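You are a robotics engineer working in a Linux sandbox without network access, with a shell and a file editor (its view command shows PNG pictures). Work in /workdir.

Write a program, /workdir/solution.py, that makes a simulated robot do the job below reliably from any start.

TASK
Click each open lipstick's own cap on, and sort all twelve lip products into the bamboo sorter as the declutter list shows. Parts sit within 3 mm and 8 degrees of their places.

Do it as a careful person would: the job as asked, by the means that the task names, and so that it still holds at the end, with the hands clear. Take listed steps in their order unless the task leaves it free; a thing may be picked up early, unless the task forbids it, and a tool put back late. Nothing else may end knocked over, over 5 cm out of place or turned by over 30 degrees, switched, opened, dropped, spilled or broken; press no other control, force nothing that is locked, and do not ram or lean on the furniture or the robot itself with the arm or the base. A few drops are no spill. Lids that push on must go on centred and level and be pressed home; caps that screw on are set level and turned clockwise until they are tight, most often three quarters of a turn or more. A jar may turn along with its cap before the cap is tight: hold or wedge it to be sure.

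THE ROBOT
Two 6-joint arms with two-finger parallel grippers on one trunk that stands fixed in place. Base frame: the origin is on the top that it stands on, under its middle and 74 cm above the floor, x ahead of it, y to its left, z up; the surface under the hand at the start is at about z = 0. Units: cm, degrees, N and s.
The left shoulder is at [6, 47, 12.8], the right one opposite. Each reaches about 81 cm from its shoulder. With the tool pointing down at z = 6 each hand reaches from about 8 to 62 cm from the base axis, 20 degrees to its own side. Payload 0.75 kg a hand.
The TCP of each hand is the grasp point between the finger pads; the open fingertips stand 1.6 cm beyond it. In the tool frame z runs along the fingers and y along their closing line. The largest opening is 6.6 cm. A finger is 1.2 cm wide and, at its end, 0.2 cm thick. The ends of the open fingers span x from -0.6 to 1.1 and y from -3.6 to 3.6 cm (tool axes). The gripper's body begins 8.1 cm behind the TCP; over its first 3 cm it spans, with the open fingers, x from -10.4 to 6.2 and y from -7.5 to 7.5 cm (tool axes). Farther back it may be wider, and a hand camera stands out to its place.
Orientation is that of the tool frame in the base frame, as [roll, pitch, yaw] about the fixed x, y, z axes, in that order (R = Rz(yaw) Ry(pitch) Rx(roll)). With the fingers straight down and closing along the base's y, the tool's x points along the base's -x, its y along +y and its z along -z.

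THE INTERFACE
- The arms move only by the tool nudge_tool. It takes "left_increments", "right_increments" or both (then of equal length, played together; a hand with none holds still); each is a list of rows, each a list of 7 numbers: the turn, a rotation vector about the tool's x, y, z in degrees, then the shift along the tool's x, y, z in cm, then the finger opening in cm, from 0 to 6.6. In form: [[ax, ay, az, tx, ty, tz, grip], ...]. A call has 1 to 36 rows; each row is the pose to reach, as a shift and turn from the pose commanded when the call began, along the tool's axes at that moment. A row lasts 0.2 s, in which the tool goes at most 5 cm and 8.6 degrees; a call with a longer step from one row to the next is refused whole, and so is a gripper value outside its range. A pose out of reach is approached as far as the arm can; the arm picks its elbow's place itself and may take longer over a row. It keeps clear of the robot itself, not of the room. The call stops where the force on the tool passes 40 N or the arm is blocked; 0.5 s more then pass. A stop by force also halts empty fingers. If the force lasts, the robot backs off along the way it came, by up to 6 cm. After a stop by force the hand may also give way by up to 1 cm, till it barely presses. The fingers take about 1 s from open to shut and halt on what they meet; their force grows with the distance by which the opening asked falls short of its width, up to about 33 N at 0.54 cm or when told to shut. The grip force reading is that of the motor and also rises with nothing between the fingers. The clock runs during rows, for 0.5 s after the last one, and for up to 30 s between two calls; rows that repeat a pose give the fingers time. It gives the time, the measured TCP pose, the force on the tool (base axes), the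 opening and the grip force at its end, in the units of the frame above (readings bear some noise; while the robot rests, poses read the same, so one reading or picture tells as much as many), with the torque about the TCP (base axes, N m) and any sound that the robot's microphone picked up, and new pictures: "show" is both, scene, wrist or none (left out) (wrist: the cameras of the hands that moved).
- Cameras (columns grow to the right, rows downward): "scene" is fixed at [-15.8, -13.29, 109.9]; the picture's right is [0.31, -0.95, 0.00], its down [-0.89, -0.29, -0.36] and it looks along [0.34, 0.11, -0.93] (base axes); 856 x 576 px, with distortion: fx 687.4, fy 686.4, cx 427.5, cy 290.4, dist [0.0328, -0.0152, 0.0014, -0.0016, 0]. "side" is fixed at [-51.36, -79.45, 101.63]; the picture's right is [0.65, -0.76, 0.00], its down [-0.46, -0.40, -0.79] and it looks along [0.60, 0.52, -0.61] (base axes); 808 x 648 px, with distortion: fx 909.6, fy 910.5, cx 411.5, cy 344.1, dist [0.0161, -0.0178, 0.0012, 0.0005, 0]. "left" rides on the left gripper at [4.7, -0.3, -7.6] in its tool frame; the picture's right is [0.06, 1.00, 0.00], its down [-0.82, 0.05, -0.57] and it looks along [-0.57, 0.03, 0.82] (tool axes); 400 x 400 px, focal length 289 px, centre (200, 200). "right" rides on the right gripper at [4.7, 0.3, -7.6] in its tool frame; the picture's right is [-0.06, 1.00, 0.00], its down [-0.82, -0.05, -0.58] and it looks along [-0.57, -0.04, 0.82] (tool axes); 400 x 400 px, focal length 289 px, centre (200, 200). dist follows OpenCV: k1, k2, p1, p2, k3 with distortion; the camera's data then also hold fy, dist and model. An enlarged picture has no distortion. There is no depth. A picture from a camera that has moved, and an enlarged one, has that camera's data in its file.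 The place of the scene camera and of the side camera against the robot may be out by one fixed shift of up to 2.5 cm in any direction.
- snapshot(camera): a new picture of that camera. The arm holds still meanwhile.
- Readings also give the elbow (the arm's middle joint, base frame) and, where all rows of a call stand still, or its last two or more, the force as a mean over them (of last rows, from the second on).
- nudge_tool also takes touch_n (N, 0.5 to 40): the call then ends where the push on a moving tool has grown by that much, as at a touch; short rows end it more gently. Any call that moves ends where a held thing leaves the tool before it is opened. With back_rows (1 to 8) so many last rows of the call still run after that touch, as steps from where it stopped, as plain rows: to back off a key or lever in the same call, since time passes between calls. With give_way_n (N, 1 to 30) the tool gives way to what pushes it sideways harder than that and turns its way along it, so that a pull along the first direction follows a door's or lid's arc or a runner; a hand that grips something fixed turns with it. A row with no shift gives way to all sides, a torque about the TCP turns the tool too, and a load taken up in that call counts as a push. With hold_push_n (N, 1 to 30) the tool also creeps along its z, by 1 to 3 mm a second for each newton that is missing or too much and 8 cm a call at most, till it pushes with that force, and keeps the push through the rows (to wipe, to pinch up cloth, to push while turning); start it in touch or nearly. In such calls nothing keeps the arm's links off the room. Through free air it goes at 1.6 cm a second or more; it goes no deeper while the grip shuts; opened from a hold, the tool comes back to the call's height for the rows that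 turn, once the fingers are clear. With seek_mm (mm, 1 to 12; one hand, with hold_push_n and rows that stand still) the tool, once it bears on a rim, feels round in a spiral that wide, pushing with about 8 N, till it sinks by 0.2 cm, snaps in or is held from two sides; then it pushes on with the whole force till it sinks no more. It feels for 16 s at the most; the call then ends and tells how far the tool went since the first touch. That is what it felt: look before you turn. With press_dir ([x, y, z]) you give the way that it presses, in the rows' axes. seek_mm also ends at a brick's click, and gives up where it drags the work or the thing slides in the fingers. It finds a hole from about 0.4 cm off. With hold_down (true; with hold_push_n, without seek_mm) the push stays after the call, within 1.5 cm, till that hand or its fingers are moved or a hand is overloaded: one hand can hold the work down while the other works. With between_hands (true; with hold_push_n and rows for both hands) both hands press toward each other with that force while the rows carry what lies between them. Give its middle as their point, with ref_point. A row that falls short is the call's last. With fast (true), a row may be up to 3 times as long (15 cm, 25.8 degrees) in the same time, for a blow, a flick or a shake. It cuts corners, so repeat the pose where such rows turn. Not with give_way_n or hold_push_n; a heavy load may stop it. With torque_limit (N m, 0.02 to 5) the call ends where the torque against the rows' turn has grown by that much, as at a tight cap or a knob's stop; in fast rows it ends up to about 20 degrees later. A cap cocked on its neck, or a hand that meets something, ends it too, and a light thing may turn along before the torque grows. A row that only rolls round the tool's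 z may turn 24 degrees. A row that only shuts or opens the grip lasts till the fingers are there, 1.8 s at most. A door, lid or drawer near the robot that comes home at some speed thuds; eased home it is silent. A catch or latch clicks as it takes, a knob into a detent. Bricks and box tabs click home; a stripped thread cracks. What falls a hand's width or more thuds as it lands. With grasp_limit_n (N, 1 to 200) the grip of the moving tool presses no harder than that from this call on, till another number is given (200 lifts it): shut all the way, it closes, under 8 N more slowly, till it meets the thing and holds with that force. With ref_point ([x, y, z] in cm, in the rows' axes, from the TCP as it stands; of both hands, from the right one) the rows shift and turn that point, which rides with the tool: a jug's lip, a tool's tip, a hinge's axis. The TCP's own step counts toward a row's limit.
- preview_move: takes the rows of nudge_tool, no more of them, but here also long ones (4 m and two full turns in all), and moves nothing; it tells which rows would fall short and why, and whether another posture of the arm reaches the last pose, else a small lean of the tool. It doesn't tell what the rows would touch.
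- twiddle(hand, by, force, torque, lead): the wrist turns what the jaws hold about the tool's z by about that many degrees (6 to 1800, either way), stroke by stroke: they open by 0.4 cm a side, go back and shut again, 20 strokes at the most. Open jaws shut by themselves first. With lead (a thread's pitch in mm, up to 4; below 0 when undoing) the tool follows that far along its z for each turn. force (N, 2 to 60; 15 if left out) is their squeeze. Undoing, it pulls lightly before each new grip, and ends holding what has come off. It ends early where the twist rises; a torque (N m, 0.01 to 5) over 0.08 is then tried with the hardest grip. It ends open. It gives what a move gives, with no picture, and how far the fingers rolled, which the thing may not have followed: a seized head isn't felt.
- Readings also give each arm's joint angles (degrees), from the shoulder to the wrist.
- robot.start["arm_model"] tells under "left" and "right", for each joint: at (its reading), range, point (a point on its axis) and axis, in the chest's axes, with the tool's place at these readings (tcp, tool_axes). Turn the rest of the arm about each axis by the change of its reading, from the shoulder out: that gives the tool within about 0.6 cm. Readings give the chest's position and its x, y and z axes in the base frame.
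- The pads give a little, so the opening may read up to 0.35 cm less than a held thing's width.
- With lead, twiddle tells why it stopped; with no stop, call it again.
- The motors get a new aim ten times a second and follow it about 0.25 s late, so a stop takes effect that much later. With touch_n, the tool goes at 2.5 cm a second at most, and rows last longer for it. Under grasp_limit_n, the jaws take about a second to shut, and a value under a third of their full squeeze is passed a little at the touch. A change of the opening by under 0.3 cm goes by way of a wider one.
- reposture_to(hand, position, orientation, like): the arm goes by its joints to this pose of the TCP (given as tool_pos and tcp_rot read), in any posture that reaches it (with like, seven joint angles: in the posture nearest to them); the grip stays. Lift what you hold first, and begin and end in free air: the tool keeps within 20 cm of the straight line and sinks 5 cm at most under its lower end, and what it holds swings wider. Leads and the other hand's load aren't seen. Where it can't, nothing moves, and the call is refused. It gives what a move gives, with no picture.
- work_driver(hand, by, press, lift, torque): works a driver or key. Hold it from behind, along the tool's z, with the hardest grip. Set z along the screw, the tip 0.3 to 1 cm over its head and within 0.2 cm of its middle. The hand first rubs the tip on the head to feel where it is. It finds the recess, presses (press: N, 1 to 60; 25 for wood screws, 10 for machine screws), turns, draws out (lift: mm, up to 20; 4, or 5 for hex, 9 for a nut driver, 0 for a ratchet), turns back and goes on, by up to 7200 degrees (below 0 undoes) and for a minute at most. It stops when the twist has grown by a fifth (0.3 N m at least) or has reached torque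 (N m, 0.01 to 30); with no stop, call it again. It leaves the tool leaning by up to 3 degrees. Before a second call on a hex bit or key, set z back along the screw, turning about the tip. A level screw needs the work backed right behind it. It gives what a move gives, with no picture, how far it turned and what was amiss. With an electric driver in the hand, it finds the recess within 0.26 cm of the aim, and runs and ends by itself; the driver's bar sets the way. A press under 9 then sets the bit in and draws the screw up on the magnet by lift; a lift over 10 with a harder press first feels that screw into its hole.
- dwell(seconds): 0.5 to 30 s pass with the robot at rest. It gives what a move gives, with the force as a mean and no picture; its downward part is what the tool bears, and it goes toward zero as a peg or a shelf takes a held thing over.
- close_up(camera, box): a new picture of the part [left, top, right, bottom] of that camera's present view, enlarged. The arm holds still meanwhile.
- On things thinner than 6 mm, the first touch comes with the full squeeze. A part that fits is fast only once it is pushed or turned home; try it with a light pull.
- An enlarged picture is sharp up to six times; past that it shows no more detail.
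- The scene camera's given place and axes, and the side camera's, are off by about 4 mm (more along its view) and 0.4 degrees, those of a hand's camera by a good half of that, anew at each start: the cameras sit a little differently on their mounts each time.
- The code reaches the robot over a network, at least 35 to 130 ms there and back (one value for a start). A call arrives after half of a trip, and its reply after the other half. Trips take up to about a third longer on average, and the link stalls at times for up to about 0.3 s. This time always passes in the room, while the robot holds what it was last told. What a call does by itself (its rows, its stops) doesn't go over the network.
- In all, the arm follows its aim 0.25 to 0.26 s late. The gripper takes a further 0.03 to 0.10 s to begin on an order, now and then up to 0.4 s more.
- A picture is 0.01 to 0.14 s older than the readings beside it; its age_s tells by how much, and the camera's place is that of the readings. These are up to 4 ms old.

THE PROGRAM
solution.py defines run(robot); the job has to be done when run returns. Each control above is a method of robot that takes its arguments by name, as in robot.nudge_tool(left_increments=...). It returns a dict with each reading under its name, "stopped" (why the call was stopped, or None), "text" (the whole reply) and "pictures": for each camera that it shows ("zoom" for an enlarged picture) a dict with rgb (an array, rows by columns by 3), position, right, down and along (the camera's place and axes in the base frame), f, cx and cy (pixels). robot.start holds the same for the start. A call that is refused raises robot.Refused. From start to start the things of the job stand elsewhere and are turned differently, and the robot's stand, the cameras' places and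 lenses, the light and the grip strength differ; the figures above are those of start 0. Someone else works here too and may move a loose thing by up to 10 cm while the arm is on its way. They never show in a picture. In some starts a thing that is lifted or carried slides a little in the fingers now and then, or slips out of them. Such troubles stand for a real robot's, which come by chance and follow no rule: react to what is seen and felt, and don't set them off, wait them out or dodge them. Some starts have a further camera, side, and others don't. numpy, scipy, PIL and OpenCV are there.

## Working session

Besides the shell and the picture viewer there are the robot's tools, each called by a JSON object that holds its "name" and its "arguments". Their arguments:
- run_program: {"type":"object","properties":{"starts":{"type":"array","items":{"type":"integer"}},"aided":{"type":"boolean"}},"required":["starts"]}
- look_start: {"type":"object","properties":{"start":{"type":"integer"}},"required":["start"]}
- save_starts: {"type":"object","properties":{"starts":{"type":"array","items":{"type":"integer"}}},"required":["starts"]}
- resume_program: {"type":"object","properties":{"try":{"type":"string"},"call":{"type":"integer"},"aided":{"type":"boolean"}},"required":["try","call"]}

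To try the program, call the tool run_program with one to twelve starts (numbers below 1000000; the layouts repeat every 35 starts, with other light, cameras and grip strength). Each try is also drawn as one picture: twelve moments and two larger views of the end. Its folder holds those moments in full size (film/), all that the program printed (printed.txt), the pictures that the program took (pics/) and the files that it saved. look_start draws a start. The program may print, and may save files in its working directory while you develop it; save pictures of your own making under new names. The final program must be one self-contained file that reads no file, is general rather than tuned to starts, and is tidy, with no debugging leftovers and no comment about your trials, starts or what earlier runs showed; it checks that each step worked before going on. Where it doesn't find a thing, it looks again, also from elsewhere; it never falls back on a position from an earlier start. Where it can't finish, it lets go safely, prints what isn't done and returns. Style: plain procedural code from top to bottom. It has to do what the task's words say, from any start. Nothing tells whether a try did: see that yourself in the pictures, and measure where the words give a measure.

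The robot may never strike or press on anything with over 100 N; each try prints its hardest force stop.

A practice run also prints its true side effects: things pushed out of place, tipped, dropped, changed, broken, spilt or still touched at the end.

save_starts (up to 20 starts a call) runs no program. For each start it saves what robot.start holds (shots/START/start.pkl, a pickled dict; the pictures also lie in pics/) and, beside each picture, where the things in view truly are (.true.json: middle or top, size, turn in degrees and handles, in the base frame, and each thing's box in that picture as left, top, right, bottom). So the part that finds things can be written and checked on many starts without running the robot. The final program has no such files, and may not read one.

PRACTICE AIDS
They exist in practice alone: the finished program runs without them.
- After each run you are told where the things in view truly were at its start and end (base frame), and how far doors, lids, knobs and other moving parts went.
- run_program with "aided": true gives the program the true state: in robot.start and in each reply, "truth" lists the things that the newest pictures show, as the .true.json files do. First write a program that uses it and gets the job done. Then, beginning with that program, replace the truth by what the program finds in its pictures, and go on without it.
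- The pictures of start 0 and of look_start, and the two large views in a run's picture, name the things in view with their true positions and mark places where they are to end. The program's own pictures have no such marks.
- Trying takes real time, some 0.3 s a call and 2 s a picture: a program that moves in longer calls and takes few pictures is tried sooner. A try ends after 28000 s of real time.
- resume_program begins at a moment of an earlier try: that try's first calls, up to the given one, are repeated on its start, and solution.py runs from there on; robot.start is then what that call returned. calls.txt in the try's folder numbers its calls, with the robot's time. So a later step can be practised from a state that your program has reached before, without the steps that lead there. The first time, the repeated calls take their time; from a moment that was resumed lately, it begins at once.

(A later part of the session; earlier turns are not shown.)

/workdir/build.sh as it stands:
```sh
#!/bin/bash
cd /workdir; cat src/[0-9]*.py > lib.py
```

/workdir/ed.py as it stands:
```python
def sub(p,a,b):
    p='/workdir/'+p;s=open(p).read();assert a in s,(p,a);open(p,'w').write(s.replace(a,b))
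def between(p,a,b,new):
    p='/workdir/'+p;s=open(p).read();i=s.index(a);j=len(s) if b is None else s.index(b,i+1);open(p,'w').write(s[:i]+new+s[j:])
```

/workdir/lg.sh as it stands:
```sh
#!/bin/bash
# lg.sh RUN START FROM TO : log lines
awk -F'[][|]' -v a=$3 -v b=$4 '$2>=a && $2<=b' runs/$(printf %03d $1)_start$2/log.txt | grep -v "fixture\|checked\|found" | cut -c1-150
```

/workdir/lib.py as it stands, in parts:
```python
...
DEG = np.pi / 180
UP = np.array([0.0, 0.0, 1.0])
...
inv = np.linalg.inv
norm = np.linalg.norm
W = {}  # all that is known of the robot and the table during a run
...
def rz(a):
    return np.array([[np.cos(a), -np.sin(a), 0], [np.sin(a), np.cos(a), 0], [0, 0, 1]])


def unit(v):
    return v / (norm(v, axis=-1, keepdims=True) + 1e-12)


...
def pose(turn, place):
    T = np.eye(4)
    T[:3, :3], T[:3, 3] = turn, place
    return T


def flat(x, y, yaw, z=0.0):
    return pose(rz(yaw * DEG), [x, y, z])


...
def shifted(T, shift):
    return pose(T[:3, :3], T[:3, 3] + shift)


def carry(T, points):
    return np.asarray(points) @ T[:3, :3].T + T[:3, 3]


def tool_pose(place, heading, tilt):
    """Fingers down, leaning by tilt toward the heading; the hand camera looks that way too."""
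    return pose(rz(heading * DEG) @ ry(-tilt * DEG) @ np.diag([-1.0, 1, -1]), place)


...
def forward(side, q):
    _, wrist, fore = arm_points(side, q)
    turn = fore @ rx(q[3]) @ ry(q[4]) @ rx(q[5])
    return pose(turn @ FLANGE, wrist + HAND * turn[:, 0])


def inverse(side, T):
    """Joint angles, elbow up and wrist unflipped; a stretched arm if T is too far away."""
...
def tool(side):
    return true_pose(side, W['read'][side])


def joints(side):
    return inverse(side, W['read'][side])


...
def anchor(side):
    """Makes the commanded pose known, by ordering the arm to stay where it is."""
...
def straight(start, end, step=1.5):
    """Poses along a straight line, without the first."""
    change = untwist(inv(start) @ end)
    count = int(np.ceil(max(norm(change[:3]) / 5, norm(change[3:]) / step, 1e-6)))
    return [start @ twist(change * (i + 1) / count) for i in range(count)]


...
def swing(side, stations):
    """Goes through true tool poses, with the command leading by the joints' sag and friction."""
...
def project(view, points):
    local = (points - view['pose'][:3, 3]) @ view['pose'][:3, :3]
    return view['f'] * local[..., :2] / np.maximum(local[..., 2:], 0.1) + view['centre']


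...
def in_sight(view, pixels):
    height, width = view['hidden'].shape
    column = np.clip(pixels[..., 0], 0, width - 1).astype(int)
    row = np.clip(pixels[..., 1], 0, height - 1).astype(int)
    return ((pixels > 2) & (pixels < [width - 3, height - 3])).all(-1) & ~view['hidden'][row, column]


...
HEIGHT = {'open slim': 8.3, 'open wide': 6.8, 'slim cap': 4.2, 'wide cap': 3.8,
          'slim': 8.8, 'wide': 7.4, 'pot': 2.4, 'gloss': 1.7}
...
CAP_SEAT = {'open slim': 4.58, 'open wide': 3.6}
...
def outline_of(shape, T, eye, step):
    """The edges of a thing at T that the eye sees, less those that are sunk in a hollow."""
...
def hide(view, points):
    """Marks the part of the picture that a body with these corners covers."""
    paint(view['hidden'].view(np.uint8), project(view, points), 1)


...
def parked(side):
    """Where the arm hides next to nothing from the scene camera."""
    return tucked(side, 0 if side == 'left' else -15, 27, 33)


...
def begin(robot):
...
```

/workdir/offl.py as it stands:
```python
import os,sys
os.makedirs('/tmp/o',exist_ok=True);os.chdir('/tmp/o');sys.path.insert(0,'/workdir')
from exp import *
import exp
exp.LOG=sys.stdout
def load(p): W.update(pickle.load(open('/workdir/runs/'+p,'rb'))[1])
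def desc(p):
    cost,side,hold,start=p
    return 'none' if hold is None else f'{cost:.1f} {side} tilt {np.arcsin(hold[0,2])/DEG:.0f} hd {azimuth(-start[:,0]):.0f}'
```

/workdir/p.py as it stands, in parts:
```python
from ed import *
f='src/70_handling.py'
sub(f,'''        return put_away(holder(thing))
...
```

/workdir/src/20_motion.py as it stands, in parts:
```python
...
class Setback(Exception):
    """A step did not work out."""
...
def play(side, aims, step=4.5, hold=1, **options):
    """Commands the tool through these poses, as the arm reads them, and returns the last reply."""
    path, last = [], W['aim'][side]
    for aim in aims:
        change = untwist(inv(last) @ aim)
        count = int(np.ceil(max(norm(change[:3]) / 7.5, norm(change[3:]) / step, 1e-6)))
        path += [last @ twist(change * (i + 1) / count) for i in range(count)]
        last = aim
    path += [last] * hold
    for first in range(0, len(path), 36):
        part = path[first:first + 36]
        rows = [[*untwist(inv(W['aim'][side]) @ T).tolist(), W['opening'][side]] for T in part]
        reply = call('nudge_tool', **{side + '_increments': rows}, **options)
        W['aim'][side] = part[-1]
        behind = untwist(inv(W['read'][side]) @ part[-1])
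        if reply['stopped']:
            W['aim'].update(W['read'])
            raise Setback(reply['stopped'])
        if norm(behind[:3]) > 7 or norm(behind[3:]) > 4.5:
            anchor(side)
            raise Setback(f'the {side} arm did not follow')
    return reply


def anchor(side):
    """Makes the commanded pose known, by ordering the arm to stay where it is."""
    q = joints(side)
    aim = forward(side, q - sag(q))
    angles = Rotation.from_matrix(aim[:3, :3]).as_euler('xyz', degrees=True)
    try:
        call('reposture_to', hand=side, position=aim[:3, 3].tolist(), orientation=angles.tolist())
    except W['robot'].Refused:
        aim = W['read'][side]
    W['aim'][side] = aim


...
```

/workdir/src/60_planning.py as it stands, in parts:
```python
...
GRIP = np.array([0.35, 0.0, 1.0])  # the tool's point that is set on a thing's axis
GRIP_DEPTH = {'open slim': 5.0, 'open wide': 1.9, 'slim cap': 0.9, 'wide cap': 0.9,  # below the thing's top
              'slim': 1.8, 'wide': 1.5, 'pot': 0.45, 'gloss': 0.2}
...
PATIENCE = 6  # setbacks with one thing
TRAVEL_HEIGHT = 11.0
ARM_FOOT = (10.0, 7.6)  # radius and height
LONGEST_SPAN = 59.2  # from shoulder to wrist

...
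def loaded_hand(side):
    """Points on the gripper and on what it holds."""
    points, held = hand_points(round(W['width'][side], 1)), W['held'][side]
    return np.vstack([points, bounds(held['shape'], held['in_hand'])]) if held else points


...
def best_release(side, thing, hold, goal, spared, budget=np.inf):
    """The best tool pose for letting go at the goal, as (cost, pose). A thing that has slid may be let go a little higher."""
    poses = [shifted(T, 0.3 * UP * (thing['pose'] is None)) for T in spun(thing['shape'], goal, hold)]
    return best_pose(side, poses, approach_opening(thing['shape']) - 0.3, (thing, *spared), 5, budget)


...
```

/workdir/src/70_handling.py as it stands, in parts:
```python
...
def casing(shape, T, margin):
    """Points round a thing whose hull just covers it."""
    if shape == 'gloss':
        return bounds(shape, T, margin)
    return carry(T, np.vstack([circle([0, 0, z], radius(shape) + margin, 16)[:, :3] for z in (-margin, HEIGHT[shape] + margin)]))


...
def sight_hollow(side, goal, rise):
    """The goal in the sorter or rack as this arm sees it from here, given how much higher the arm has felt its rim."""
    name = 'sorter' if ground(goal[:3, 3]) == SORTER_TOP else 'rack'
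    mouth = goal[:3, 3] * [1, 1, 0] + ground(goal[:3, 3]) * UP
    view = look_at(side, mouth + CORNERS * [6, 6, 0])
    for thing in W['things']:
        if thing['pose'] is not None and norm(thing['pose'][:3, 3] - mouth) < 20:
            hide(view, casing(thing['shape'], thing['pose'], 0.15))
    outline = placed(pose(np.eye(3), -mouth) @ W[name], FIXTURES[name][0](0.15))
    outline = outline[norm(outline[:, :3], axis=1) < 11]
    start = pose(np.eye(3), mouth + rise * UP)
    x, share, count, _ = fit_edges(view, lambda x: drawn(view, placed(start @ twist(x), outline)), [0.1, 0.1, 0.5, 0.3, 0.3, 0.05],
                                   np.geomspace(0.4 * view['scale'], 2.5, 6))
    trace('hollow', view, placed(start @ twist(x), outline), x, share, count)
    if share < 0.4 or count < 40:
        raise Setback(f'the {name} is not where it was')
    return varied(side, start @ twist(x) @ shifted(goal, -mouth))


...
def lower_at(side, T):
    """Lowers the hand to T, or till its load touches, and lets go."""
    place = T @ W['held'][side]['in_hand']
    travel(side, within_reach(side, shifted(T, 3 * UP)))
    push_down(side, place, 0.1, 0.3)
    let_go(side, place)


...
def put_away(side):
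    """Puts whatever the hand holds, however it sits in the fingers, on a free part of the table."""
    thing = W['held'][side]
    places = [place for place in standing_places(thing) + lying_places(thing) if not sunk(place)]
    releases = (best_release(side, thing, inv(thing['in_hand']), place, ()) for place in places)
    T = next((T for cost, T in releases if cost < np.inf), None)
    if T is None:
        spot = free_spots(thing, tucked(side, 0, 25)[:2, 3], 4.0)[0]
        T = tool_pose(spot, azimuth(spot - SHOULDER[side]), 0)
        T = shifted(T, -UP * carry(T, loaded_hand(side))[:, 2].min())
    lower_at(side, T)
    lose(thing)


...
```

```bash
cd /workdir && export OMP_NUM_THREADS=1 OPENBLAS_NUM_THREADS=1; cat > t_dr.py <<'E'
from offl import *
import glob
for run in sorted(glob.glob('/workdir/runs/0*_start*')):
    r=int(os.path.basename(run)[:3])
    if r<27 or not os.path.exists(run+'/joints.txt'): continue
    last={'left':0,'right':0};out=[];allv=[]
    for l in open(run+'/joints.txt'):
        w=l.split()
        if len(w)<16: continue
        a=np.array(w[4:10],float)*DEG;q=np.array(w[10:16],float)*DEG;s=w[1]
        d=forward(s,a)[:3,3]-forward(s,q-sag(q))[:3,3];e=norm(d);allv.append(e)
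        if w[2]!='sink':
            if e>1.3 and last[s]<=1.3: out.append(f"{w[0]}{s[0]}:{w[2]}:{e:.1f}")
            last[s]=e
    if allv: print(os.path.basename(run),np.percentile(allv,[50,90,99,100]),*out[:12])
E
python3 t_dr.py; awk '$2=="right"' runs/043_start152/joints.txt | awk '$1>270 && $1<442' | grep -v "sink\|close_in" | cut -c1-130
```

```text
027_start1 [0.39 0.97 1.62 1.78] 104l:swing:1.4 262r:swing:1.5 274l:swing:1.4 319r:swing:1.8 330r:swing:1.7 347r:swing:1.4 383r:swing:1.3 412r:swing:1.4 422r:swing:1.5 441r:swing:1.4 455r:swing:1.3 468r:swing:1.4
027_start3 [0.38 0.87 1.56 2.23] 279l:swing:1.3 292r:swing:1.5 303r:swing:1.3 326r:swing:1.3 382l:swing:1.6 399l:swing:1.5 411r:swing:1.6 450r:swing:1.4 459r:swing:1.4 470r:swing:1.4 481l:swing:1.4 495l:swing:1.4
027_start5 [0.46 1.1  1.82 3.7 ] 130l:swing:1.5 161l:swing:1.5 276r:swing:1.4 288r:swing:1.5 299l:swing:1.4 314l:set_opening:1.4 339r:swing:1.8 367r:swing:1.4 388r:swing:1.6 399l:swing:1.4 426r:swing:1.8 475r:swing:1.4
027_start6 [0.38 0.94 1.64 1.82] 64l:swing:1.5 146l:swing:1.7 253l:swing:1.3 276l:swing:1.3 296l:swing:1.3 547r:swing:1.8 557r:swing:1.4 567r:swing:1.4 578r:swing:1.6 606r:swing:1.4 616r:swing:1.7 633r:swing:1.6
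028_start11 [0.46 0.97 1.43 1.57] 119l:swing:1.6 132r:swing:1.4
028_start33 [0.32 0.58 1.02 1.11]
028_start34 [0.41 0.93 1.43 1.55] 98l:swing:1.4 110l:swing:1.5 121l:swing:1.3
028_start7 [0.3  0.44 0.59 0.6 ]
029_start45 [0.37 1.01 3.74 4.47] 94l:swing:1.4 243l:swing:1.4 270r:swing:1.5 279r:swing:1.4 327r:swing:1.4 354r:swing:1.6 410l:swing:1.6 446l:swing:1.5 458l:swing:1.6 470r:swing:1.5 543l:swing:1.4 571l:swing:1.8
029_start47 [0.35 0.84 3.91 4.  ] 190l:swing:1.4 302r:swing:1.4 312r:swing:1.4 334r:swing:3.9 380l:swing:1.6 423r:swing:1.5 497l:swing:1.4 509r:swing:1.4 526r:swing:1.5 536r:swing:2.0 614l:swing:1.6 644l:swing:1.5
029_start51 [0.4  0.83 1.6  1.9 ] 64l:swing:1.3 122l:swing:1.4 211l:swing:1.4 278r:swing:1.3 325l:swing:1.5 397r:swing:1.4 406r:swing:1.3 419r:swing:1.4 430l:swing:1.6 473r:swing:1.9 500r:swing:1.4 528l:swing:1.4
029_start56 [0.41 1.03 1.97 2.39] 98l:swing:1.6 166l:close_in:1.4 187l:swing:1.4 270r:swing:1.5 289r:swing:2.4 306r:swing:2.3 324r:swing:1.6 335l:swing:1.7 351l:set_opening:1.3 363r:swing:1.6 383r:swing:1.3 395l:swing:2.1
030_start45 [0.28 0.29 0.29 0.29]
031_start0 [0.42 1.33 2.14 2.21] 8r:run:1.7 16r:run:2.2
032_start0 [0.21 0.23 0.23 0.23]
032_start45 [0.33 0.38 0.39 0.39]
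034_start0 [0.14 0.16 0.17 0.17]
036_start46 [0.39 0.91 1.62 1.94] 301l:swing:1.6 314r:swing:1.4 343l:swing:1.4 360l:swing:1.8 369l:swing:1.4 416r:swing:1.7 426r:swing:1.4 446r:swing:1.4 479r:swing:1.5 490l:swing:1.6 506l:swing:1.3 533r:swing:1.9
036_start59 [0.4  0.85 1.69 2.07] 162l:swing:1.4 254l:swing:1.6 276l:swing:1.4 287l:swing:1.5 298l:swing:1.3 329l:swing:1.5 429r:swing:1.5 450r:swing:1.7 500r:swing:1.6 541r:swing:1.7 569l:swing:1.5 630r:swing:1.5
036_start69 [0.43 1.12 1.67 2.17] 238l:swing:1.4 259l:swing:1.7 269l:swing:1.3 342r:swing:2.2 357r:swing:1.9 397l:swing:1.3 410l:swing:1.3 439r:swing:1.5 493r:swing:1.6 517r:swing:1.6 527r:swing:1.6 552l:swing:1.3
036_start80 [0.4  0.92 1.67 1.93] 92l:swing:1.4 273l:swing:1.4 378r:swing:1.3 433r:swing:1.4 459r:swing:1.6 512l:swing:1.4 554l:swing:1.5 566l:swing:1.5 579r:swing:1.4 661l:swing:1.6 691l:swing:1.4 721r:swing:1.9
038_start1010 [0.32 0.46 0.49 0.49]
038_start1019 [0.29 0.41 0.64 0.7 ]
038_start46 [0.35 0.49 0.63 0.64]
039_start105 [0.33 0.47 0.66 0.71]
039_start106 [0.31 0.4  0.68 0.71]
039_start107 [0.29 0.44 0.69 0.76]
039_start108 [0.33 0.51 0.66 0.69]
039_start109 [0.32 0.41 0.81 0.91]
039_start110 [0.28 0.48 0.68 0.73]
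039_start111 [0.34 0.46 0.59 0.62]
039_start112 [0.32 0.43 0.73 0.79]
039_start113 [0.32 0.45 0.63 0.67]
039_start114 [0.37 0.5  0.82 0.88]
039_start117 [0.34 0.46 0.82 0.86]
039_start118 [0.32 0.38 0.66 0.72]
040_start148 [0.37 0.83 1.59 2.13] 327r:swing:1.5 392r:swing:1.4 404r:swing:1.4 421l:swing:1.5 466r:swing:1.8 475r:swing:1.3 491r:swing:1.4 519l:swing:1.5 548l:swing:1.8 614l:swing:1.6 641l:swing:1.3 676l:swing:1.6
040_start151 [0.4  1.02 1.62 1.92] 79l:swing:1.4 278l:swing:1.6 291r:swing:1.3 318l:swing:1.3 337l:swing:1.7 347l:swing:1.4 406r:swing:1.8 416r:swing:1.4 446r:swing:1.3 478r:swing:1.5 489l:swing:1.6 538r:swing:1.9
040_start166 [0.3  0.87 1.48 2.26] 43r:swing:1.4 329r:swing:1.3 349r:swing:1.4 362l:swing:1.5 389r:swing:1.6 429r:swing:1.5 482l:swing:1.5 510l:set_opening:1.3 592l:swing:1.7 613r:swing:1.4 642r:swing:2.3
040_start173 [0.42 0.92 1.62 2.19] 213l:swing:1.5 304l:swing:1.4 315r:swing:1.5 326r:swing:1.4 349r:swing:2.2 366r:swing:1.5 421r:swing:1.6 438r:set_opening:1.4 496r:swing:1.5 522r:swing:1.7 534r:swing:1.5 548r:swing:1.4
041_start173 [0.28 0.96 1.47 1.6 ] 372r:swing:1.6 380r:swing:1.3 382r:swing:1.6 391r:swing:1.5 401r:swing:1.4
041_start5 [0.44 1.1  1.43 1.47] 99r:swing:1.5 109r:swing:1.3 179r:swing:1.4 189r:swing:1.4 219r:swing:1.4 229r:swing:1.4 260r:swing:1.4 270r:swing:1.4 282r:swing:1.3 292r:swing:1.4
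042_start148 [0.19 0.57 0.71 0.76]
042_start166 [0.21 0.66 1.1  1.43] 43r:swing:1.4
043_start147 [0.37 0.86 1.6  1.92] 200l:swing:1.9 234l:swing:1.4 264l:swing:1.3 296r:swing:1.5 373r:swing:1.4 404r:swing:1.6 459l:swing:1.5 469l:swing:1.8 497r:swing:1.7 544l:swing:1.4 572l:swing:1.6 603l:swing:1.4
043_start149 [0.44 1.16 1.7  2.05] 127l:swing:1.7 194l:swing:1.4 224l:swing:1.4 300r:swing:1.5 311l:swing:1.5 326l:swing:1.4 360r:swing:1.5 377r:swing:1.5 393r:swing:2.1 429r:swing:1.9 455r:swing:1.6 466l:swing:1.5
043_start150 [0.39 0.89 1.68 2.16] 114l:swing:1.4 376r:swing:1.3 386r:swing:1.3 496r:swing:1.4 513r:swing:1.5 557r:swing:2.2 571r:swing:2.1 585r:swing:1.4 609r:swing:1.7 663l:swing:1.4 700l:swing:1.5 711l:swing:1.5
043_start152 [0.37 3.77 4.2  4.28] 187l:swing:1.4 255l:swing:1.5 296r:swing:1.4 306r:swing:1.4 388r:swing:4.0 494l:swing:1.4 518r:swing:1.5 535r:swing:1.4 546r:swing:2.1 619l:swing:1.6 636l:swing:1.6 654l:swing:1.4
275 right swing 447.9 -9.28 -4.44 116.84 -3.69 70.03 1.97 -9.71 -4.12 116.73 -3.47 70.36 1.76 0.4 -1.2 1.7 2.77
277 right swing 450.1 -8.8 3.01 123.84 -3.76 55.59 2.78 -9.17 3.16 123.95 -3.49 55.66 2.4 0.4 0.3 2.5 2.77
281 right set_opening 454.7 -8.68 5.98 124.48 -3.93 51.99 3.19 -8.76 6.15 124.7 -3.88 51.96 3.34 2.3 -0.1 4.4 1.64
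282 right swing 456.3 -8.54 1.42 121.95 -3.67 58.27 2.96 -8.56 2.59 122.75 -3.91 58.09 3.41 0.7 -0.4 -4.7 1.64
285 right swing 466.0 66.7 32.69 72.33 -2.75 79.98 -26.71 66.64 33.25 71.97 -2.78 80.58 -26.56 0.1 1.0 2.9 1.64
295 right set_opening 472.5 66.5 34.72 73.62 -2.8 76.65 -26.74 66.51 35.1 73.63 -2.96 76.89 -26.47 -0.2 0.6 6.6 2.54
296 right swing 474.1 66.48 31.98 70.88 -2.8 80.94 -26.78 66.53 33.83 72.02 -2.82 80.39 -26.83 0.2 1.0 -3.9 2.54
299 right swing 486.8 17.97 28.8 70.38 -3.48 83.54 84.61 18.09 29.14 70.41 -3.57 83.83 84.78 0.1 0.6 2.5 2.79
301 right swing 489.0 18.47 33.07 77.52 -3.09 72.13 85.19 18.44 33.54 77.23 -3.22 72.76 85.17 1.6 0.3 2.1 2.79
305 right set_opening 493.4 18.34 34.92 77.85 -3.14 69.95 85.18 18.36 35.55 78.1 -3.17 69.79 85.13 2.8 0.9 5.4 1.63
306 right swing 495.0 18.4 31.68 75.38 -3.11 74.55 85.17 18.41 33.81 76.0 -3.18 74.62 85.08 -0.3 1.2 -4.1 1.63
309 right swing 507.4 58.39 11.19 106.98 -2.04 65.02 -35.27 58.43 11.67 106.71 -2.17 65.51 -35.18 0.2 1.0 3.0 1.63
323 right swing 519.6 58.35 11.22 106.74 -2.21 64.12 -34.95 58.38 12.67 107.52 -2.26 64.02 -34.62 1.1 0.6 -5.1 1.59
328 right swing 525.3 58.33 6.33 99.94 -2.39 76.44 -34.2 58.38 7.9 100.66 -2.23 76.29 -34.45 0.9 0.9 -3.6 1.59
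330 right swing 532.5 -12.94 -13.81 84.75 -3.66 110.63 -0.85 -12.66 -12.91 84.87 -3.6 110.74 -0.63 4.2 -0.4 4.0 1.59
338 right swing 545.4 79.96 15.88 105.13 -1.61 62.34 -14.12 80.08 16.22 105.02 -1.98 62.76 -13.68 0.1 0.0 2.8 1.59
346 right set_opening 552.0 79.65 19.53 106.74 -1.72 57.07 -14.24 79.83 19.75 106.49 -1.93 57.47 -14.1 -0.3 0.9 8.5 2.48
347 right swing 553.5 79.64 15.93 104.49 -1.89 61.83 -13.94 79.63 17.58 104.95 -1.69 61.84 -14.32 0.9 2.7 -4.0 2.51
349 right swing 557.5 78.4 0.0 112.92 0.65 58.07 -16.92 78.43 0.01 113.16 0.55 58.31 -16.88 -0.3 0.2 2.4 2.79
351 right swing 559.8 79.39 9.26 115.65 1.09 46.07 -17.07 79.38 9.43 115.66 0.71 46.51 -16.93 0.3 0.8 2.0 2.79
356 right set_opening 566.0 79.21 11.78 116.35 1.2 42.85 -17.37 79.4 12.11 116.16 0.75 43.34 -16.97 0.3 0.1 6.8 1.59
357 right swing 567.6 79.21 7.6 113.48 0.21 49.06 -16.21 79.24 8.89 114.38 0.6 48.74 -16.5 -0.4 1.4 -4.5 1.59
359 right swing 573.3 54.94 5.63 113.31 5.08 56.29 -42.85 54.97 5.92 113.42 4.72 56.35 -42.31 0.5 0.5 2.4 1.59
361 right swing 575.6 54.13 4.63 115.53 7.25 53.1 -45.08 54.22 4.73 115.67 7.05 53.45 -45.09 1.1 0.0 2.2 1.59
373 right set_opening 585.6 54.57 7.67 116.88 7.65 48.7 -45.34 54.31 7.96 117.1 7.76 48.73 -45.62 1.6 0.3 2.2 2.49
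374 right swing 587.2 53.6 3.71 115.42 7.02 53.31 -44.87 53.69 4.9 116.35 7.11 53.02 -45.03 -0.7 0.2 -4.0 2.49
376 right set_opening 589.3 53.6 3.71 115.42 7.02 53.31 -44.87 53.6 4.9 116.21 7.12 53.17 -45.21 0.6 0.6 -3.8 4.81
385 right swing 598.8 64.29 -20.88 136.61 -1.56 91.06 0.53 64.32 -20.96 136.66 -1.61 91.11 0.35 -0.4 0.1 2.9 4.81
388 right swing 600.3 62.94 -12.68 144.61 -1.92 74.88 -0.99 64.16 -18.22 140.46 -1.87 84.96 0.04 -0.2 0.3 3.1 4.81
393 right set_opening 606.5 63.1 0.46 148.16 -2.1 58.2 -0.24 63.92 -7.56 145.98 -2.16 68.78 0.36 0.3 0.7 4.7 3.47
394 right swing 608.3 63.74 -13.54 142.97 -2.24 77.23 0.51 64.57 -17.86 139.31 -2.21 86.4 1.26 1.0 -0.2 -4.1 3.47
396 right swing 616.5 73.14 48.5 46.51 -20.09 69.55 -135.9 73.32 49.09 41.32 -19.83 76.03 -137.93 -1.1 -1.1 -0.7 3.47
398 right swing 618.6 72.75 48.83 46.28 -19.96 69.6 -136.17 73.03 49.97 38.25 -19.23 77.48 -138.56 0.3 1.8 2.4 3.47
414 right set_opening 635.4 72.93 52.14 50.73 -21.23 62.4 -133.0 73.14 51.28 46.7 -20.82 68.15 -134.67 -1.6 -3.3 0.9 4.46
415 right swing 637.2 72.96 48.51 42.65 -20.25 72.49 -136.4 73.19 52.1 34.06 -20.17 80.22 -139.0 0.4 1.4 -2.3 4.46
418 right swing 649.7 29.57 3.55 107.62 -3.0 71.56 14.94 30.22 1.28 102.89 -3.63 78.85 15.34 0.8 0.9 2.8 4.78
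420 right swing 652.1 29.69 8.94 113.63 -3.01 60.15 14.52 30.38 5.29 110.37 -3.61 67.56 15.17 0.8 -0.9 2.3 4.78
426 right set_opening 660.1 29.74 16.85 116.11 -3.42 49.78 15.28 30.06 12.03 114.44 -3.66 56.69 15.58 2.6 1.0 7.1 3.45
427 right swing 661.9 29.95 7.7 111.63 -3.44 62.49 15.21 30.21 5.65 108.7 -3.76 69.35 15.35 1.8 0.2 -3.9 3.45
429 right swing 667.7 62.24 37.61 63.09 -2.91 82.99 17.51 62.63 37.45 57.42 -3.48 90.02 17.73 1.3 2.7 2.5 3.45
440 right set_opening 676.3 62.01 41.95 67.24 -3.02 74.51 17.72 62.27 40.23 64.16 -3.46 80.15 17.96 1.6 1.9 2.4 4.47
441 right swing 678.1 62.09 37.17 60.81 -3.28 84.64 17.62 62.43 38.75 55.51 -3.58 91.29 17.63 1.2 1.6 -3.5 4.47
```

```bash
cd /workdir && sed -n 384,392p runs/043_start152/calls.txt; ./lg.sh 43 152 376 396; awk '$2=="right"' runs/043_start152/joints.txt | awk '$1>384 && $1<394'; cat > solution.py <<'E'
import sys; sys.path.insert(0,'/workdir')
from exp import *
def show(tag,side):
    print(tag,{k:v for k,v in LAST.items() if k not in('pictures','text') and not k.startswith(('left_','right_','chest'))})
    print('   aim',inverse(side,W['aim'][side])/DEG,'read',joints(side)/DEG)
def go(tag,side,stations):
    try: swing(side,stations)
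    except Setback as e: print('setback',e)
    show(tag,side)
def run(robot):
    begin(robot);s='right'
    anchor(s);go('park',s,[parked(s)])
    go('up',s,straight(tool(s),shifted(tool(s),12*UP)))
    print(LAST['text'])
    anchor(s);go('park',s,[parked(s)])
    W['opening'][s]=4.8
    q=np.array([64.29,-20.88,136.61,-1.56,91.06,0.53])*DEG;go('a',s,[forward(s,q)])
    q2=np.array([62.94,-12.68,144.61,-1.92,74.88,-0.99])*DEG
    go('b',s,straight(tool(s),forward(s,q2)))
    print(LAST['text'])
    go('a',s,[forward(s,q)])
    go('c',s,straight(tool(s),shifted(forward(s,q2),rz(64*DEG)@[-5,0,0])))
    print(LAST['text'])
    go('a',s,[forward(s,q)])
E
```

```text
384 590.6 s preview_move
385 598.8 s nudge_tool
386 598.9 s close_up
387 599.1 s preview_move
388 600.3 s nudge_tool
389 600.3 s close_up
390 602.2 s nudge_tool
391 604.0 s nudge_tool
392 605.3 s nudge_tool
[384|1161] == plan lemon 5.83 right tilt -24.00 heading 60.00 [ 11.1  -34.78   2.91] -> [30.05 11.    2.1 ]
[386|1177] locate lemon 1.00 1.00 [ 10.97 -35.82  -0.  ] moved [ 0.23 -0.41 -0.  ]
[389|1181] locate lemon 0.99 0.91 [ 10.95 -35.81  -0.  ] moved [-0.02  0.01 -0.  ]
[392|1190] grip [0.01 0.04 0.03] [0.87 0.65 0.17]
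[393|1193] width 3.47
[395|1199] held lemon 0.98 1.00 change [0.07 0.2  0.04 0.02 0.02 0.01]
385 right swing 598.8 64.29 -20.88 136.61 -1.56 91.06 0.53 64.32 -20.96 136.66 -1.61 91.11 0.35 -0.4 0.1 2.9 4.81
388 right swing 600.3 62.94 -12.68 144.61 -1.92 74.88 -0.99 64.16 -18.22 140.46 -1.87 84.96 0.04 -0.2 0.3 3.1 4.81
390 right close_in 602.2 62.21 -3.89 147.18 -2.45 63.5 -1.06 63.0 -11.23 144.22 -2.53 74.18 -0.55 0.3 0.4 2.7 4.81
391 right close_in 604.0 63.1 -3.83 147.25 -2.0 63.4 -0.46 63.9 -11.22 144.4 -2.22 73.91 0.17 1.6 -0.2 2.9 4.81
392 right sink 605.3 63.1 0.46 148.16 -2.1 58.2 -0.24 63.99 -7.66 145.98 -2.18 68.78 0.33 0.2 0.0 2.8 4.81
393 right set_opening 606.5 63.1 0.46 148.16 -2.1 58.2 -0.24 63.92 -7.56 145.98 -2.16 68.78 0.36 0.3 0.7 4.7 3.47
```

{"name": "run_program", "arguments": {"starts": [152]}}

```text
start 152: the program ran to its end; ended at 24 s after 11 calls; force stops 0; side effects: none; picture: runs/045_start152/film.png
truly, at the start (base frame, cm): slim wine lipstick middle [35.6, 28.4, 4.8], turned -90.0 degrees; slim sand lipstick middle [35.6, 37.6, 4.8], turned -90.0 degrees; slim tangerine lipstick middle [30.4, 33.0, 4.8], turned -90.0 degrees; toffee lipstick middle [30.1, 47.3, 3.4], turned -18.0 degrees; magenta lipstick middle [16.8, 1.4, 3.4], turned -100.0 degrees; grape lipstick middle [17.7, 15.0, 3.4], turned 155.0 degrees; lemon balm pot middle [10.9, -35.6, 1.2], turned -157.0 degrees; blueberry balm pot middle [36.3, -30.0, 1.6], turned -11.0 degrees; lime balm pot middle [5.5, -17.8, 1.2], turned -76.0 degrees; square aqua gloss middle [10.9, 0.1, 0.9], turned -94.0 degrees; square ruby gloss middle [36.8, -53.0, 0.9], turned 166.0 degrees; square amber gloss middle [52.5, -32.9, 0.9], turned 110.0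 degrees; slim wine lipstick cap middle [21.1, 32.2, 2.1], turned -137.0 degrees; slim sand lipstick cap middle [32.3, 20.1, 2.1], turned -76.0 degrees; slim tangerine lipstick cap middle [16.9, 25.3, 2.1], turned -159.0 degrees; toffee lipstick cap middle [41.6, 43.3, 1.9], turned -137.0 degrees
truly, at the end (base frame, cm): slim wine lipstick middle [35.6, 28.4, 4.8], turned -90.0 degrees; slim sand lipstick middle [35.6, 37.6, 4.8], turned -90.0 degrees; slim tangerine lipstick middle [30.4, 33.0, 4.8], turned -90.0 degrees; toffee lipstick middle [30.1, 47.3, 3.4], turned -18.0 degrees; magenta lipstick middle [16.8, 1.4, 3.4], turned -100.0 degrees; grape lipstick middle [17.7, 15.0, 3.4], turned 155.0 degrees; lemon balm pot middle [10.9, -35.6, 1.2], turned -157.0 degrees; blueberry balm pot middle [36.3, -30.0, 1.6], turned -11.0 degrees; lime balm pot middle [5.5, -17.8, 1.2], turned -76.0 degrees; square aqua gloss middle [10.9, 0.1, 0.9], turned -94.0 degrees; square ruby gloss middle [36.8, -53.0, 0.9], turned 166.0 degrees; square amber gloss middle [52.5, -32.9, 0.9], turned 110.0 degrees; slim wine lipstick cap middle [21.1, 32.2, 2.1], turned -137.0 degrees; slim sand lipstick cap middle [32.3, 20.1, 2.1], turned -76.0 degrees; slim tangerine lipstick cap middle [16.9, 25.3, 2.1], turned -159.0 degrees; toffee lipstick cap middle [41.6, 43.3, 1.9], turned -137.0 degrees
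e: [1.5, -1.4, 0.0]
left_ft_torque: [-0.01, 0.01, -0.01]
left_gripper_width: 6.62
left_grasp_force: 0.1
left_joint angles: [16.4, -10.8, 0.0, 96.4, 0.0, 95.0, 16.3]
left_elbow: [6.32, 46.71, 43.56]
right_tool_pos: [12.02, -36.12, 9.61]
right_tcp_rot: [-178.0, -27.8, -116.4]
right_contact_force: [-0.6, 0.6, 3.0]
right_ft_torque: [-0.14, 0.08, -0.06]
right_gripper_width: 4.79
right_grasp_force: 0.0
right_joint angles: [63.9, -18.2, 0.0, 140.2, -1.8, 85.8, 0.3]
right_elbow: [4.54, -50.35, 43.38]
right hand out of reach, approached as far as the arm can: row 2 (row 2: the arm would meet the robot's body; short by 0.3 cm and 0.0 degrees)
right joints allow a turn about the tool's z of: [170.0, -170.0]
chest position: [0.0, -0.01, 12.8]
chest axes: [[1.0, 0.0, 0.0], [0.0, 1.0, 0.0], [0.0, 0.0, 1.0]]
a {'stopped': None, 'time_s': 20.7, "right joints allow a turn about the tool's z of": [170.0, -170.0]}
   aim [ 64.46 -21.4  136.11  -1.37  91.59   0.47] read [ 65.51 -23.35 130.34  -1.3  100.88   2.06]
setback the right arm did not follow
c {'stopped': None, 'time_s': 22.9, 'right hand out of reach, approached as far as the arm can': "row 8 (row 8: the arm would meet the robot's body; short by 0.6 cm and 0.0 degrees)", "right joints allow a turn about the tool's z of": [20.0, 0.0]}
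   aim [ 64.82 -28.9  144.98  -1.72  92.45   1.  ] read [ 64.82 -28.9  144.98  -1.72  92.45   1.  ]
time_s: 22.9
left_tool_pos: [34.75, 38.55, 25.72]
left_tcp_rot: [179.9, -0.5, -180.0]
left_contact_force: [0.1, -0.2, 0.2]
left_ft_torque: [0.03, -0.02, 0.01]
left_gripper_width: 6.62
left_grasp_force: 0.1
left_joint angles: [16.4, -10.8, 0.0, 96.4, 0.0, 95.0, 16.3]
left_elbow: [6.32, 46.71, 43.56]
right_tool_pos: [10.01, -39.88, 11.21]
right_tcp_rot: [-177.7, -28.5, -116.4]
right_contact_force: [1.3, 3.7, 0.8]
right_ft_torque: [-0.14, 0.12, 0.01]
right_gripper_width: 4.79
right_grasp_force: 0.1
right_joint angles: [64.8, -28.8, 0.0, 145.0, -1.7, 92.4, 1.0]
right_elbow: [2.07, -55.41, 41.91]
right hand out of reach, approached as far as the arm can: row 8 (row 8: the arm would meet the robot's body; short by 0.6 cm and 0.0 degrees)
right joints allow a turn about the tool's z of: [20.0, 0.0]
chest position: [0.0, -0.01, 12.8]
chest axes: [[1.0, 0.0, 0.0], [0.0, 1.0, 0.0], [0.0, 0.0, 1.0]]
a {'stopped': None, 'time_s': 24.3, "right joints allow a turn about the tool's z of": [170.0, -170.0]}
   aim [ 64.12 -20.82 136.11  -1.37  90.99   0.23] read [ 63.84 -21.62 136.82  -1.46  91.29  -0.36]
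```

```bash
cd /workdir && grep -v "^left_\|^right_\|^chest" runs/045_start152/printed.txt; cat runs/045_start152/calls.txt
```

```text
park {'stopped': None, 'time_s': 7.0, "right joints allow a turn about the tool's z of": [170.0, -170.0]}
   aim [-15.17 -14.72  85.61   0.15 108.44  -0.3 ] read [-14.8  -13.78  85.85   0.11 108.52   0.03]
up {'stopped': None, 'time_s': 9.6, 'right hand out of reach, approached as far as the arm can': 'row 10 (row 10: joint 5 at its end (1 is at the shoulder); short by 0.8 cm and 0.0 degrees)', "right joints allow a turn about the tool's z of": [170.0, -170.0]}
   aim [-14.97   1.56  40.89   0.3  137.99   0.09] read [-15.06  -6.27  61.64   0.12 125.64  -0.2 ]
time_s: 9.6
right hand out of reach, approached as far as the arm can: row 10 (row 10: joint 5 at its end (1 is at the shoulder); short by 0.8 cm and 0.0 degrees)
right joints allow a turn about the tool's z of: [170.0, -170.0]
park {'stopped': None, 'time_s': 12.4, "right joints allow a turn about the tool's z of": [170.0, -170.0]}
   aim [-14.83 -14.72  85.61  -0.2  108.44   0.3 ] read [-14.94 -13.7   85.64   0.   108.76   0.36]
a {'stopped': None, 'time_s': 18.6, "right joints allow a turn about the tool's z of": [170.0, -170.0]}
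   aim [ 64.46 -21.4  137.01  -1.77  90.99   0.83] read [ 64.58 -20.87 137.14  -1.8   91.17   0.93]
b {'stopped': None, 'time_s': 19.6, 'right hand out of reach, approached as far as the arm can': "row 2 (row 2: the arm would meet the robot's body; short by 0.3 cm and 0.0 degrees)", "right joints allow a turn about the tool's z of": [170.0, -170.0]}
   aim [ 62.77 -12.62 145.01  -2.13  74.81  -1.29] read [ 63.98 -18.27 140.23  -1.83  85.86   0.47]
time_s: 19.6
right hand out of reach, approached as far as the arm can: row 2 (row 2: the arm would meet the robot's body; short by 0.3 cm and 0.0 degrees)
right joints allow a turn about the tool's z of: [170.0, -170.0]
a {'stopped': None, 'time_s': 20.7, "right joints allow a turn about the tool's z of": [170.0, -170.0]}
   aim [ 64.46 -21.4  136.11  -1.37  91.59   0.47] read [ 65.51 -23.35 130.34  -1.3  100.88   2.06]
setback the right arm did not follow
c {'stopped': None, 'time_s': 22.9, 'right hand out of reach, approached as far as the arm can': "row 8 (row 8: the arm would meet the robot's body; short by 0.6 cm and 0.0 degrees)", "right joints allow a turn about the tool's z of": [20.0, 0.0]}
   aim [ 64.82 -28.9  144.98  -1.72  92.45   1.  ] read [ 64.82 -28.9  144.98  -1.72  92.45   1.  ]
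time_s: 22.9
right hand out of reach, approached as far as the arm can: row 8 (row 8: the arm would meet the robot's body; short by 0.6 cm and 0.0 degrees)
right joints allow a turn about the tool's z of: [20.0, 0.0]
a {'stopped': None, 'time_s': 24.3, "right joints allow a turn about the tool's z of": [170.0, -170.0]}
   aim [ 64.12 -20.82 136.11  -1.37  90.99   0.23] read [ 63.84 -21.62 136.82  -1.46  91.29  -0.36]
1 0.8 s reposture_to
2 7.0 s nudge_tool
3 9.6 s nudge_tool
4 10.4 s reposture_to
5 12.4 s nudge_tool
6 18.6 s nudge_tool
7 19.6 s nudge_tool
8 20.7 s nudge_tool
9 22.9 s nudge_tool
10 24.3 s nudge_tool
```

```bash
cd /workdir && export OMP_NUM_THREADS=1 OPENBLAS_NUM_THREADS=1; python3 - <<'E'
from ed import *
p='src/20_motion.py'
sub(p,"""        if norm(behind[:3]) > 7 or norm(behind[3:]) > 4.5:
            anchor(side)
            raise Setback(f'the {side} arm did not follow')
""","""        astray = norm(behind[:3]) > 7 or norm(behind[3:]) > 4.5
        if astray or any('out of reach' in key for key in reply):  # the call has ended at the row that fell short
            anchor(side)
        if astray:
            raise Setback(f'the {side} arm did not follow')
""")
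sub(p,"orientation=angles.tolist())","orientation=angles.tolist(),\n             like=np.insert(q / DEG, 2, 0).tolist())")
p='src/60_planning.py'
sub(p,"TRAVEL_HEIGHT = 11.0\n","TRAVEL_HEIGHT = 11.0\nSLACK = 0.3  # a thing that has slid in the fingers may be let go so much higher\n")
sub(p,'''as (cost, pose). A thing that has slid may be let go a little higher."""
    poses = [shifted(T, 0.3 * UP''','''as (cost, pose); for a thing in hand it is higher by the slack."""
    poses = [shifted(T, SLACK * UP''')
p='src/70_handling.py'
sub(p,'''    """Lowers the hand to T, or till its load touches, and lets go."""
    place = T @ W['held'][side]['in_hand']
''','''    """Lowers the hand to T and by the slack beyond, or till its load touches, and lets go."""
    place = shifted(T @ W['held'][side]['in_hand'], -SLACK * UP)
''')
sub(p,"T = shifted(T, -UP * carry(T, loaded_hand(side))[:, 2].min())","T = shifted(T, UP * (SLACK - carry(T, loaded_hand(side))[:, 2].min()))")
sub(p,"if share < 0.4 or count < 40:","if share < 0.4 or share * count < 20:")
E
./build.sh; cat > t_ah.py <<'E'
from offl import *
load('043_start150/s198.pkl');side='left'
for kind in ('slim','wide'):
  shape='open '+kind;cap=kind+' cap';L=np.eye(4);seat=flat(0,0,0,CAP_SEAT[shape]);length=HEIGHT[shape]-CAP_SEAT[shape]
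  for tilt in (0,-12,-24):
    point=np.array([0,0,HEIGHT[cap]-GRIP_DEPTH[cap]+0.6*(np.cos(tilt*DEG)+abs(np.sin(tilt*DEG))-1)])
    hold=tool_pose(point,0,tilt)@pose(np.eye(3),-GRIP);o=[]
    for ahead in np.arange(0,5.6,.5):
        T=seat@hold;T=shifted(T,(length+2.2)*UP-ahead*unit(T[:3,0]*[1,1,0]))
        v={'pose':T@W['mount'][side],**W['lens'][side],'hidden':np.zeros((400,400),bool)}
        hide(v,casing(cap,T@inv(hold),.08));e=outline_of(shape,L,v['pose'][:3,3],.1)
        o.append(f"{ahead}:{in_sight(v,project(v,e[:,:3])).mean():.2f}")
    print(kind,tilt,round(12*inv(hold)[0,2],1),*o)
E
python3 t_ah.py
```

```text
slim 0 -0.0 0.0:0.86 0.5:1.00 1.0:1.00 1.5:1.00 2.0:1.00 2.5:1.00 3.0:1.00 3.5:0.98 4.0:0.63 4.5:0.30 5.0:0.00 5.5:0.00
slim -12 2.5 0.0:0.73 0.5:0.90 1.0:1.00 1.5:1.00 2.0:1.00 2.5:1.00 3.0:1.00 3.5:1.00 4.0:1.00 4.5:1.00 5.0:1.00 5.5:0.89
slim -24 4.9 0.0:0.00 0.5:0.16 1.0:0.40 1.5:0.71 2.0:1.00 2.5:1.00 3.0:1.00 3.5:1.00 4.0:1.00 4.5:1.00 5.0:1.00 5.5:1.00
wide 0 -0.0 0.0:0.80 0.5:0.88 1.0:0.99 1.5:1.00 2.0:1.00 2.5:1.00 3.0:1.00 3.5:0.79 4.0:0.58 4.5:0.38 5.0:0.12 5.5:0.00
wide -12 2.5 0.0:0.47 0.5:0.80 1.0:0.89 1.5:0.99 2.0:1.00 2.5:1.00 3.0:1.00 3.5:1.00 4.0:1.00 4.5:1.00 5.0:0.94 5.5:0.83
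wide -24 4.9 0.0:0.00 0.5:0.00 1.0:0.29 1.5:0.30 2.0:0.60 2.5:0.90 3.0:1.00 3.5:1.00 4.0:1.00 4.5:1.00 5.0:1.00 5.5:1.00
```

```bash
cd /workdir && export OMP_NUM_THREADS=1 OPENBLAS_NUM_THREADS=1; ./lg.sh 43 150 155 168; awk '$1>=174 && $1<=204' runs/043_start150/joints.txt; python3 - <<'E'
from offl import *
v=pickle.load(open('/workdir/runs/043_start150/d/0178.pkl','rb'));print(v['tool'],v['pose'],v['f'],v['centre'],v['T'][:3,3])
v=pickle.load(open('/workdir/runs/043_start150/d/0177.pkl','rb'));print(v['T'],v['thing']['in_hand'])
E
```

```text
[155|589] push [-0.1  -0.07 -3.02] 0.00
[156|591] push [-0.1  -0.06 -2.48] 0.00
[157|593] push [-0.02 -0.11 -1.99] 0.00
[158|594] push [-0.03 -0.11 -1.48] 0.00
[159|596] push [-0.04 -0.09 -0.96] 0.00
[160|597] push [-0.02 -0.11 -0.45] 0.00
[161|599] !! nudge_tool None snap
[161|599] push [-0.09  0.   -0.14] 0.10
[162|601] push [-0.19  0.04 -0.13] 0.20
[165|607] locate sand 0.56 0.69 [35.37 37.5   0.7 ] moved [-0.04 -0.    0.  ]
[165|614] == plan magentaC 6.23 left tilt 37.00 heading -168.00 [40.21 35.2   4.15] -> [10.96 32.51  3.6 ]
[167|629] locate magentaC 0.83 0.72 [39.8  35.15  0.  ] moved [-0.09  0.02  0.  ]
174 left swing 308.1 -10.79 26.66 87.58 -15.71 97.18 159.27 -10.82 28.3 88.73 -15.56 96.7 159.37 -0.6 0.6 -3.5 1.91
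176 left swing 314.4 -43.85 -15.65 134.49 -21.31 93.9 153.08 -43.95 -15.54 134.23 -21.26 93.91 152.78 1.6 -0.4 3.2 1.91
180 left swing 317.1 -43.8 -17.94 131.56 -21.8 98.33 151.16 -43.97 -17.16 132.35 -21.31 98.02 151.31 -0.1 0.0 -4.5 1.91
183 right set_opening 319.9 -13.02 -14.0 85.39 -2.03 109.4 -0.48 -13.03 -13.6 85.63 -2.01 109.26 -0.49 -2.6 0.2 -2.3 5.19
185 left swing 332.1 0.82 -15.34 86.14 -1.21 107.32 -0.49 0.95 -14.26 86.0 -1.26 107.56 -0.33 5.6 0.3 3.8 1.91
200 left swing 359.5 -44.3 -15.29 134.18 -21.1 94.06 152.35 -44.27 -15.06 133.85 -21.1 94.22 152.1 0.3 -0.1 2.9 1.91
203 left close_in 362.0 -44.73 -13.22 136.39 -21.28 89.93 153.56 -45.14 -13.11 136.17 -21.3 90.08 153.27 0.3 0.0 4.1 1.91
204 left close_in 363.7 -44.65 -13.15 136.28 -21.24 89.99 153.6 -44.87 -12.93 136.03 -21.15 90.14 153.49 0.7 -0.9 2.5 1.91
[[ 0.76 -0.22 -0.62 11.13]
 [-0.18 -0.98  0.13 32.51]
 [-0.63  0.01 -0.78 13.22]
 [ 0.    0.    0.    1.  ]] [[-0.17 -0.28 -0.95 19.26]
 [-0.98  0.02  0.17 31.04]
 [-0.03  0.96 -0.28 16.37]
 [ 0.    0.    0.    1.  ]] 502.4 [206.5 347.3] [10.61 32.44  0.  ]
[[ 0.91  0.41  0.01 10.76]
 [-0.41  0.91  0.   32.55]
 [-0.01 -0.01  1.    9.26]
 [ 0.    0.    0.    1.  ]] [[ 0.77  0.15 -0.63  2.22]
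 [ 0.2  -0.98  0.01 -0.01]
 [-0.61 -0.14 -0.78  3.3 ]
 [ 0.    0.    0.    1.  ]]
```

```bash
cd /workdir && export OMP_NUM_THREADS=1 OPENBLAS_NUM_THREADS=1; sed -i 's/for tilt in (0,-12,-24)/for tilt in (12,22,30,37)/; s/np.arange(0,5.6,.5)/np.arange(-4,1.1,.5)/' t_ah.py; python3 t_ah.py
```

```text
slim 12 -2.5 -4.0:0.13 -3.5:0.20 -3.0:0.26 -2.5:0.47 -2.0:0.59 -1.5:0.66 -1.0:0.79 -0.5:0.90 0.0:1.00 0.5:1.00 1.0:0.95
slim 22 -4.5 -4.0:0.30 -3.5:0.50 -3.0:0.59 -2.5:0.65 -2.0:0.69 -1.5:0.77 -1.0:0.81 -0.5:0.82 0.0:0.70 0.5:0.51 1.0:0.39
slim 30 -6.0 -4.0:0.59 -3.5:0.58 -3.0:0.56 -2.5:0.54 -2.0:0.62 -1.5:0.64 -1.0:0.53 -0.5:0.43 0.0:0.36 0.5:0.31 1.0:0.17
slim 37 -7.2 -4.0:0.47 -3.5:0.46 -3.0:0.45 -2.5:0.44 -2.0:0.37 -1.5:0.37 -1.0:0.35 -0.5:0.31 0.0:0.21 0.5:0.12 1.0:0.02
wide 12 -2.5 -4.0:0.04 -3.5:0.09 -3.0:0.15 -2.5:0.28 -2.0:0.46 -1.5:0.54 -1.0:0.65 -0.5:0.78 0.0:0.86 0.5:1.00 1.0:0.96
wide 22 -4.5 -4.0:0.18 -3.5:0.30 -3.0:0.47 -2.5:0.55 -2.0:0.60 -1.5:0.70 -1.0:0.76 -0.5:0.81 0.0:0.83 0.5:0.65 1.0:0.52
wide 30 -6.0 -4.0:0.48 -3.5:0.55 -3.0:0.56 -2.5:0.55 -2.0:0.61 -1.5:0.66 -1.0:0.64 -0.5:0.55 0.0:0.46 0.5:0.40 1.0:0.27
wide 37 -7.2 -4.0:0.51 -3.5:0.49 -3.0:0.49 -2.5:0.55 -2.0:0.48 -1.5:0.44 -1.0:0.42 -0.5:0.40 0.0:0.33 0.5:0.22 1.0:0.12
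```

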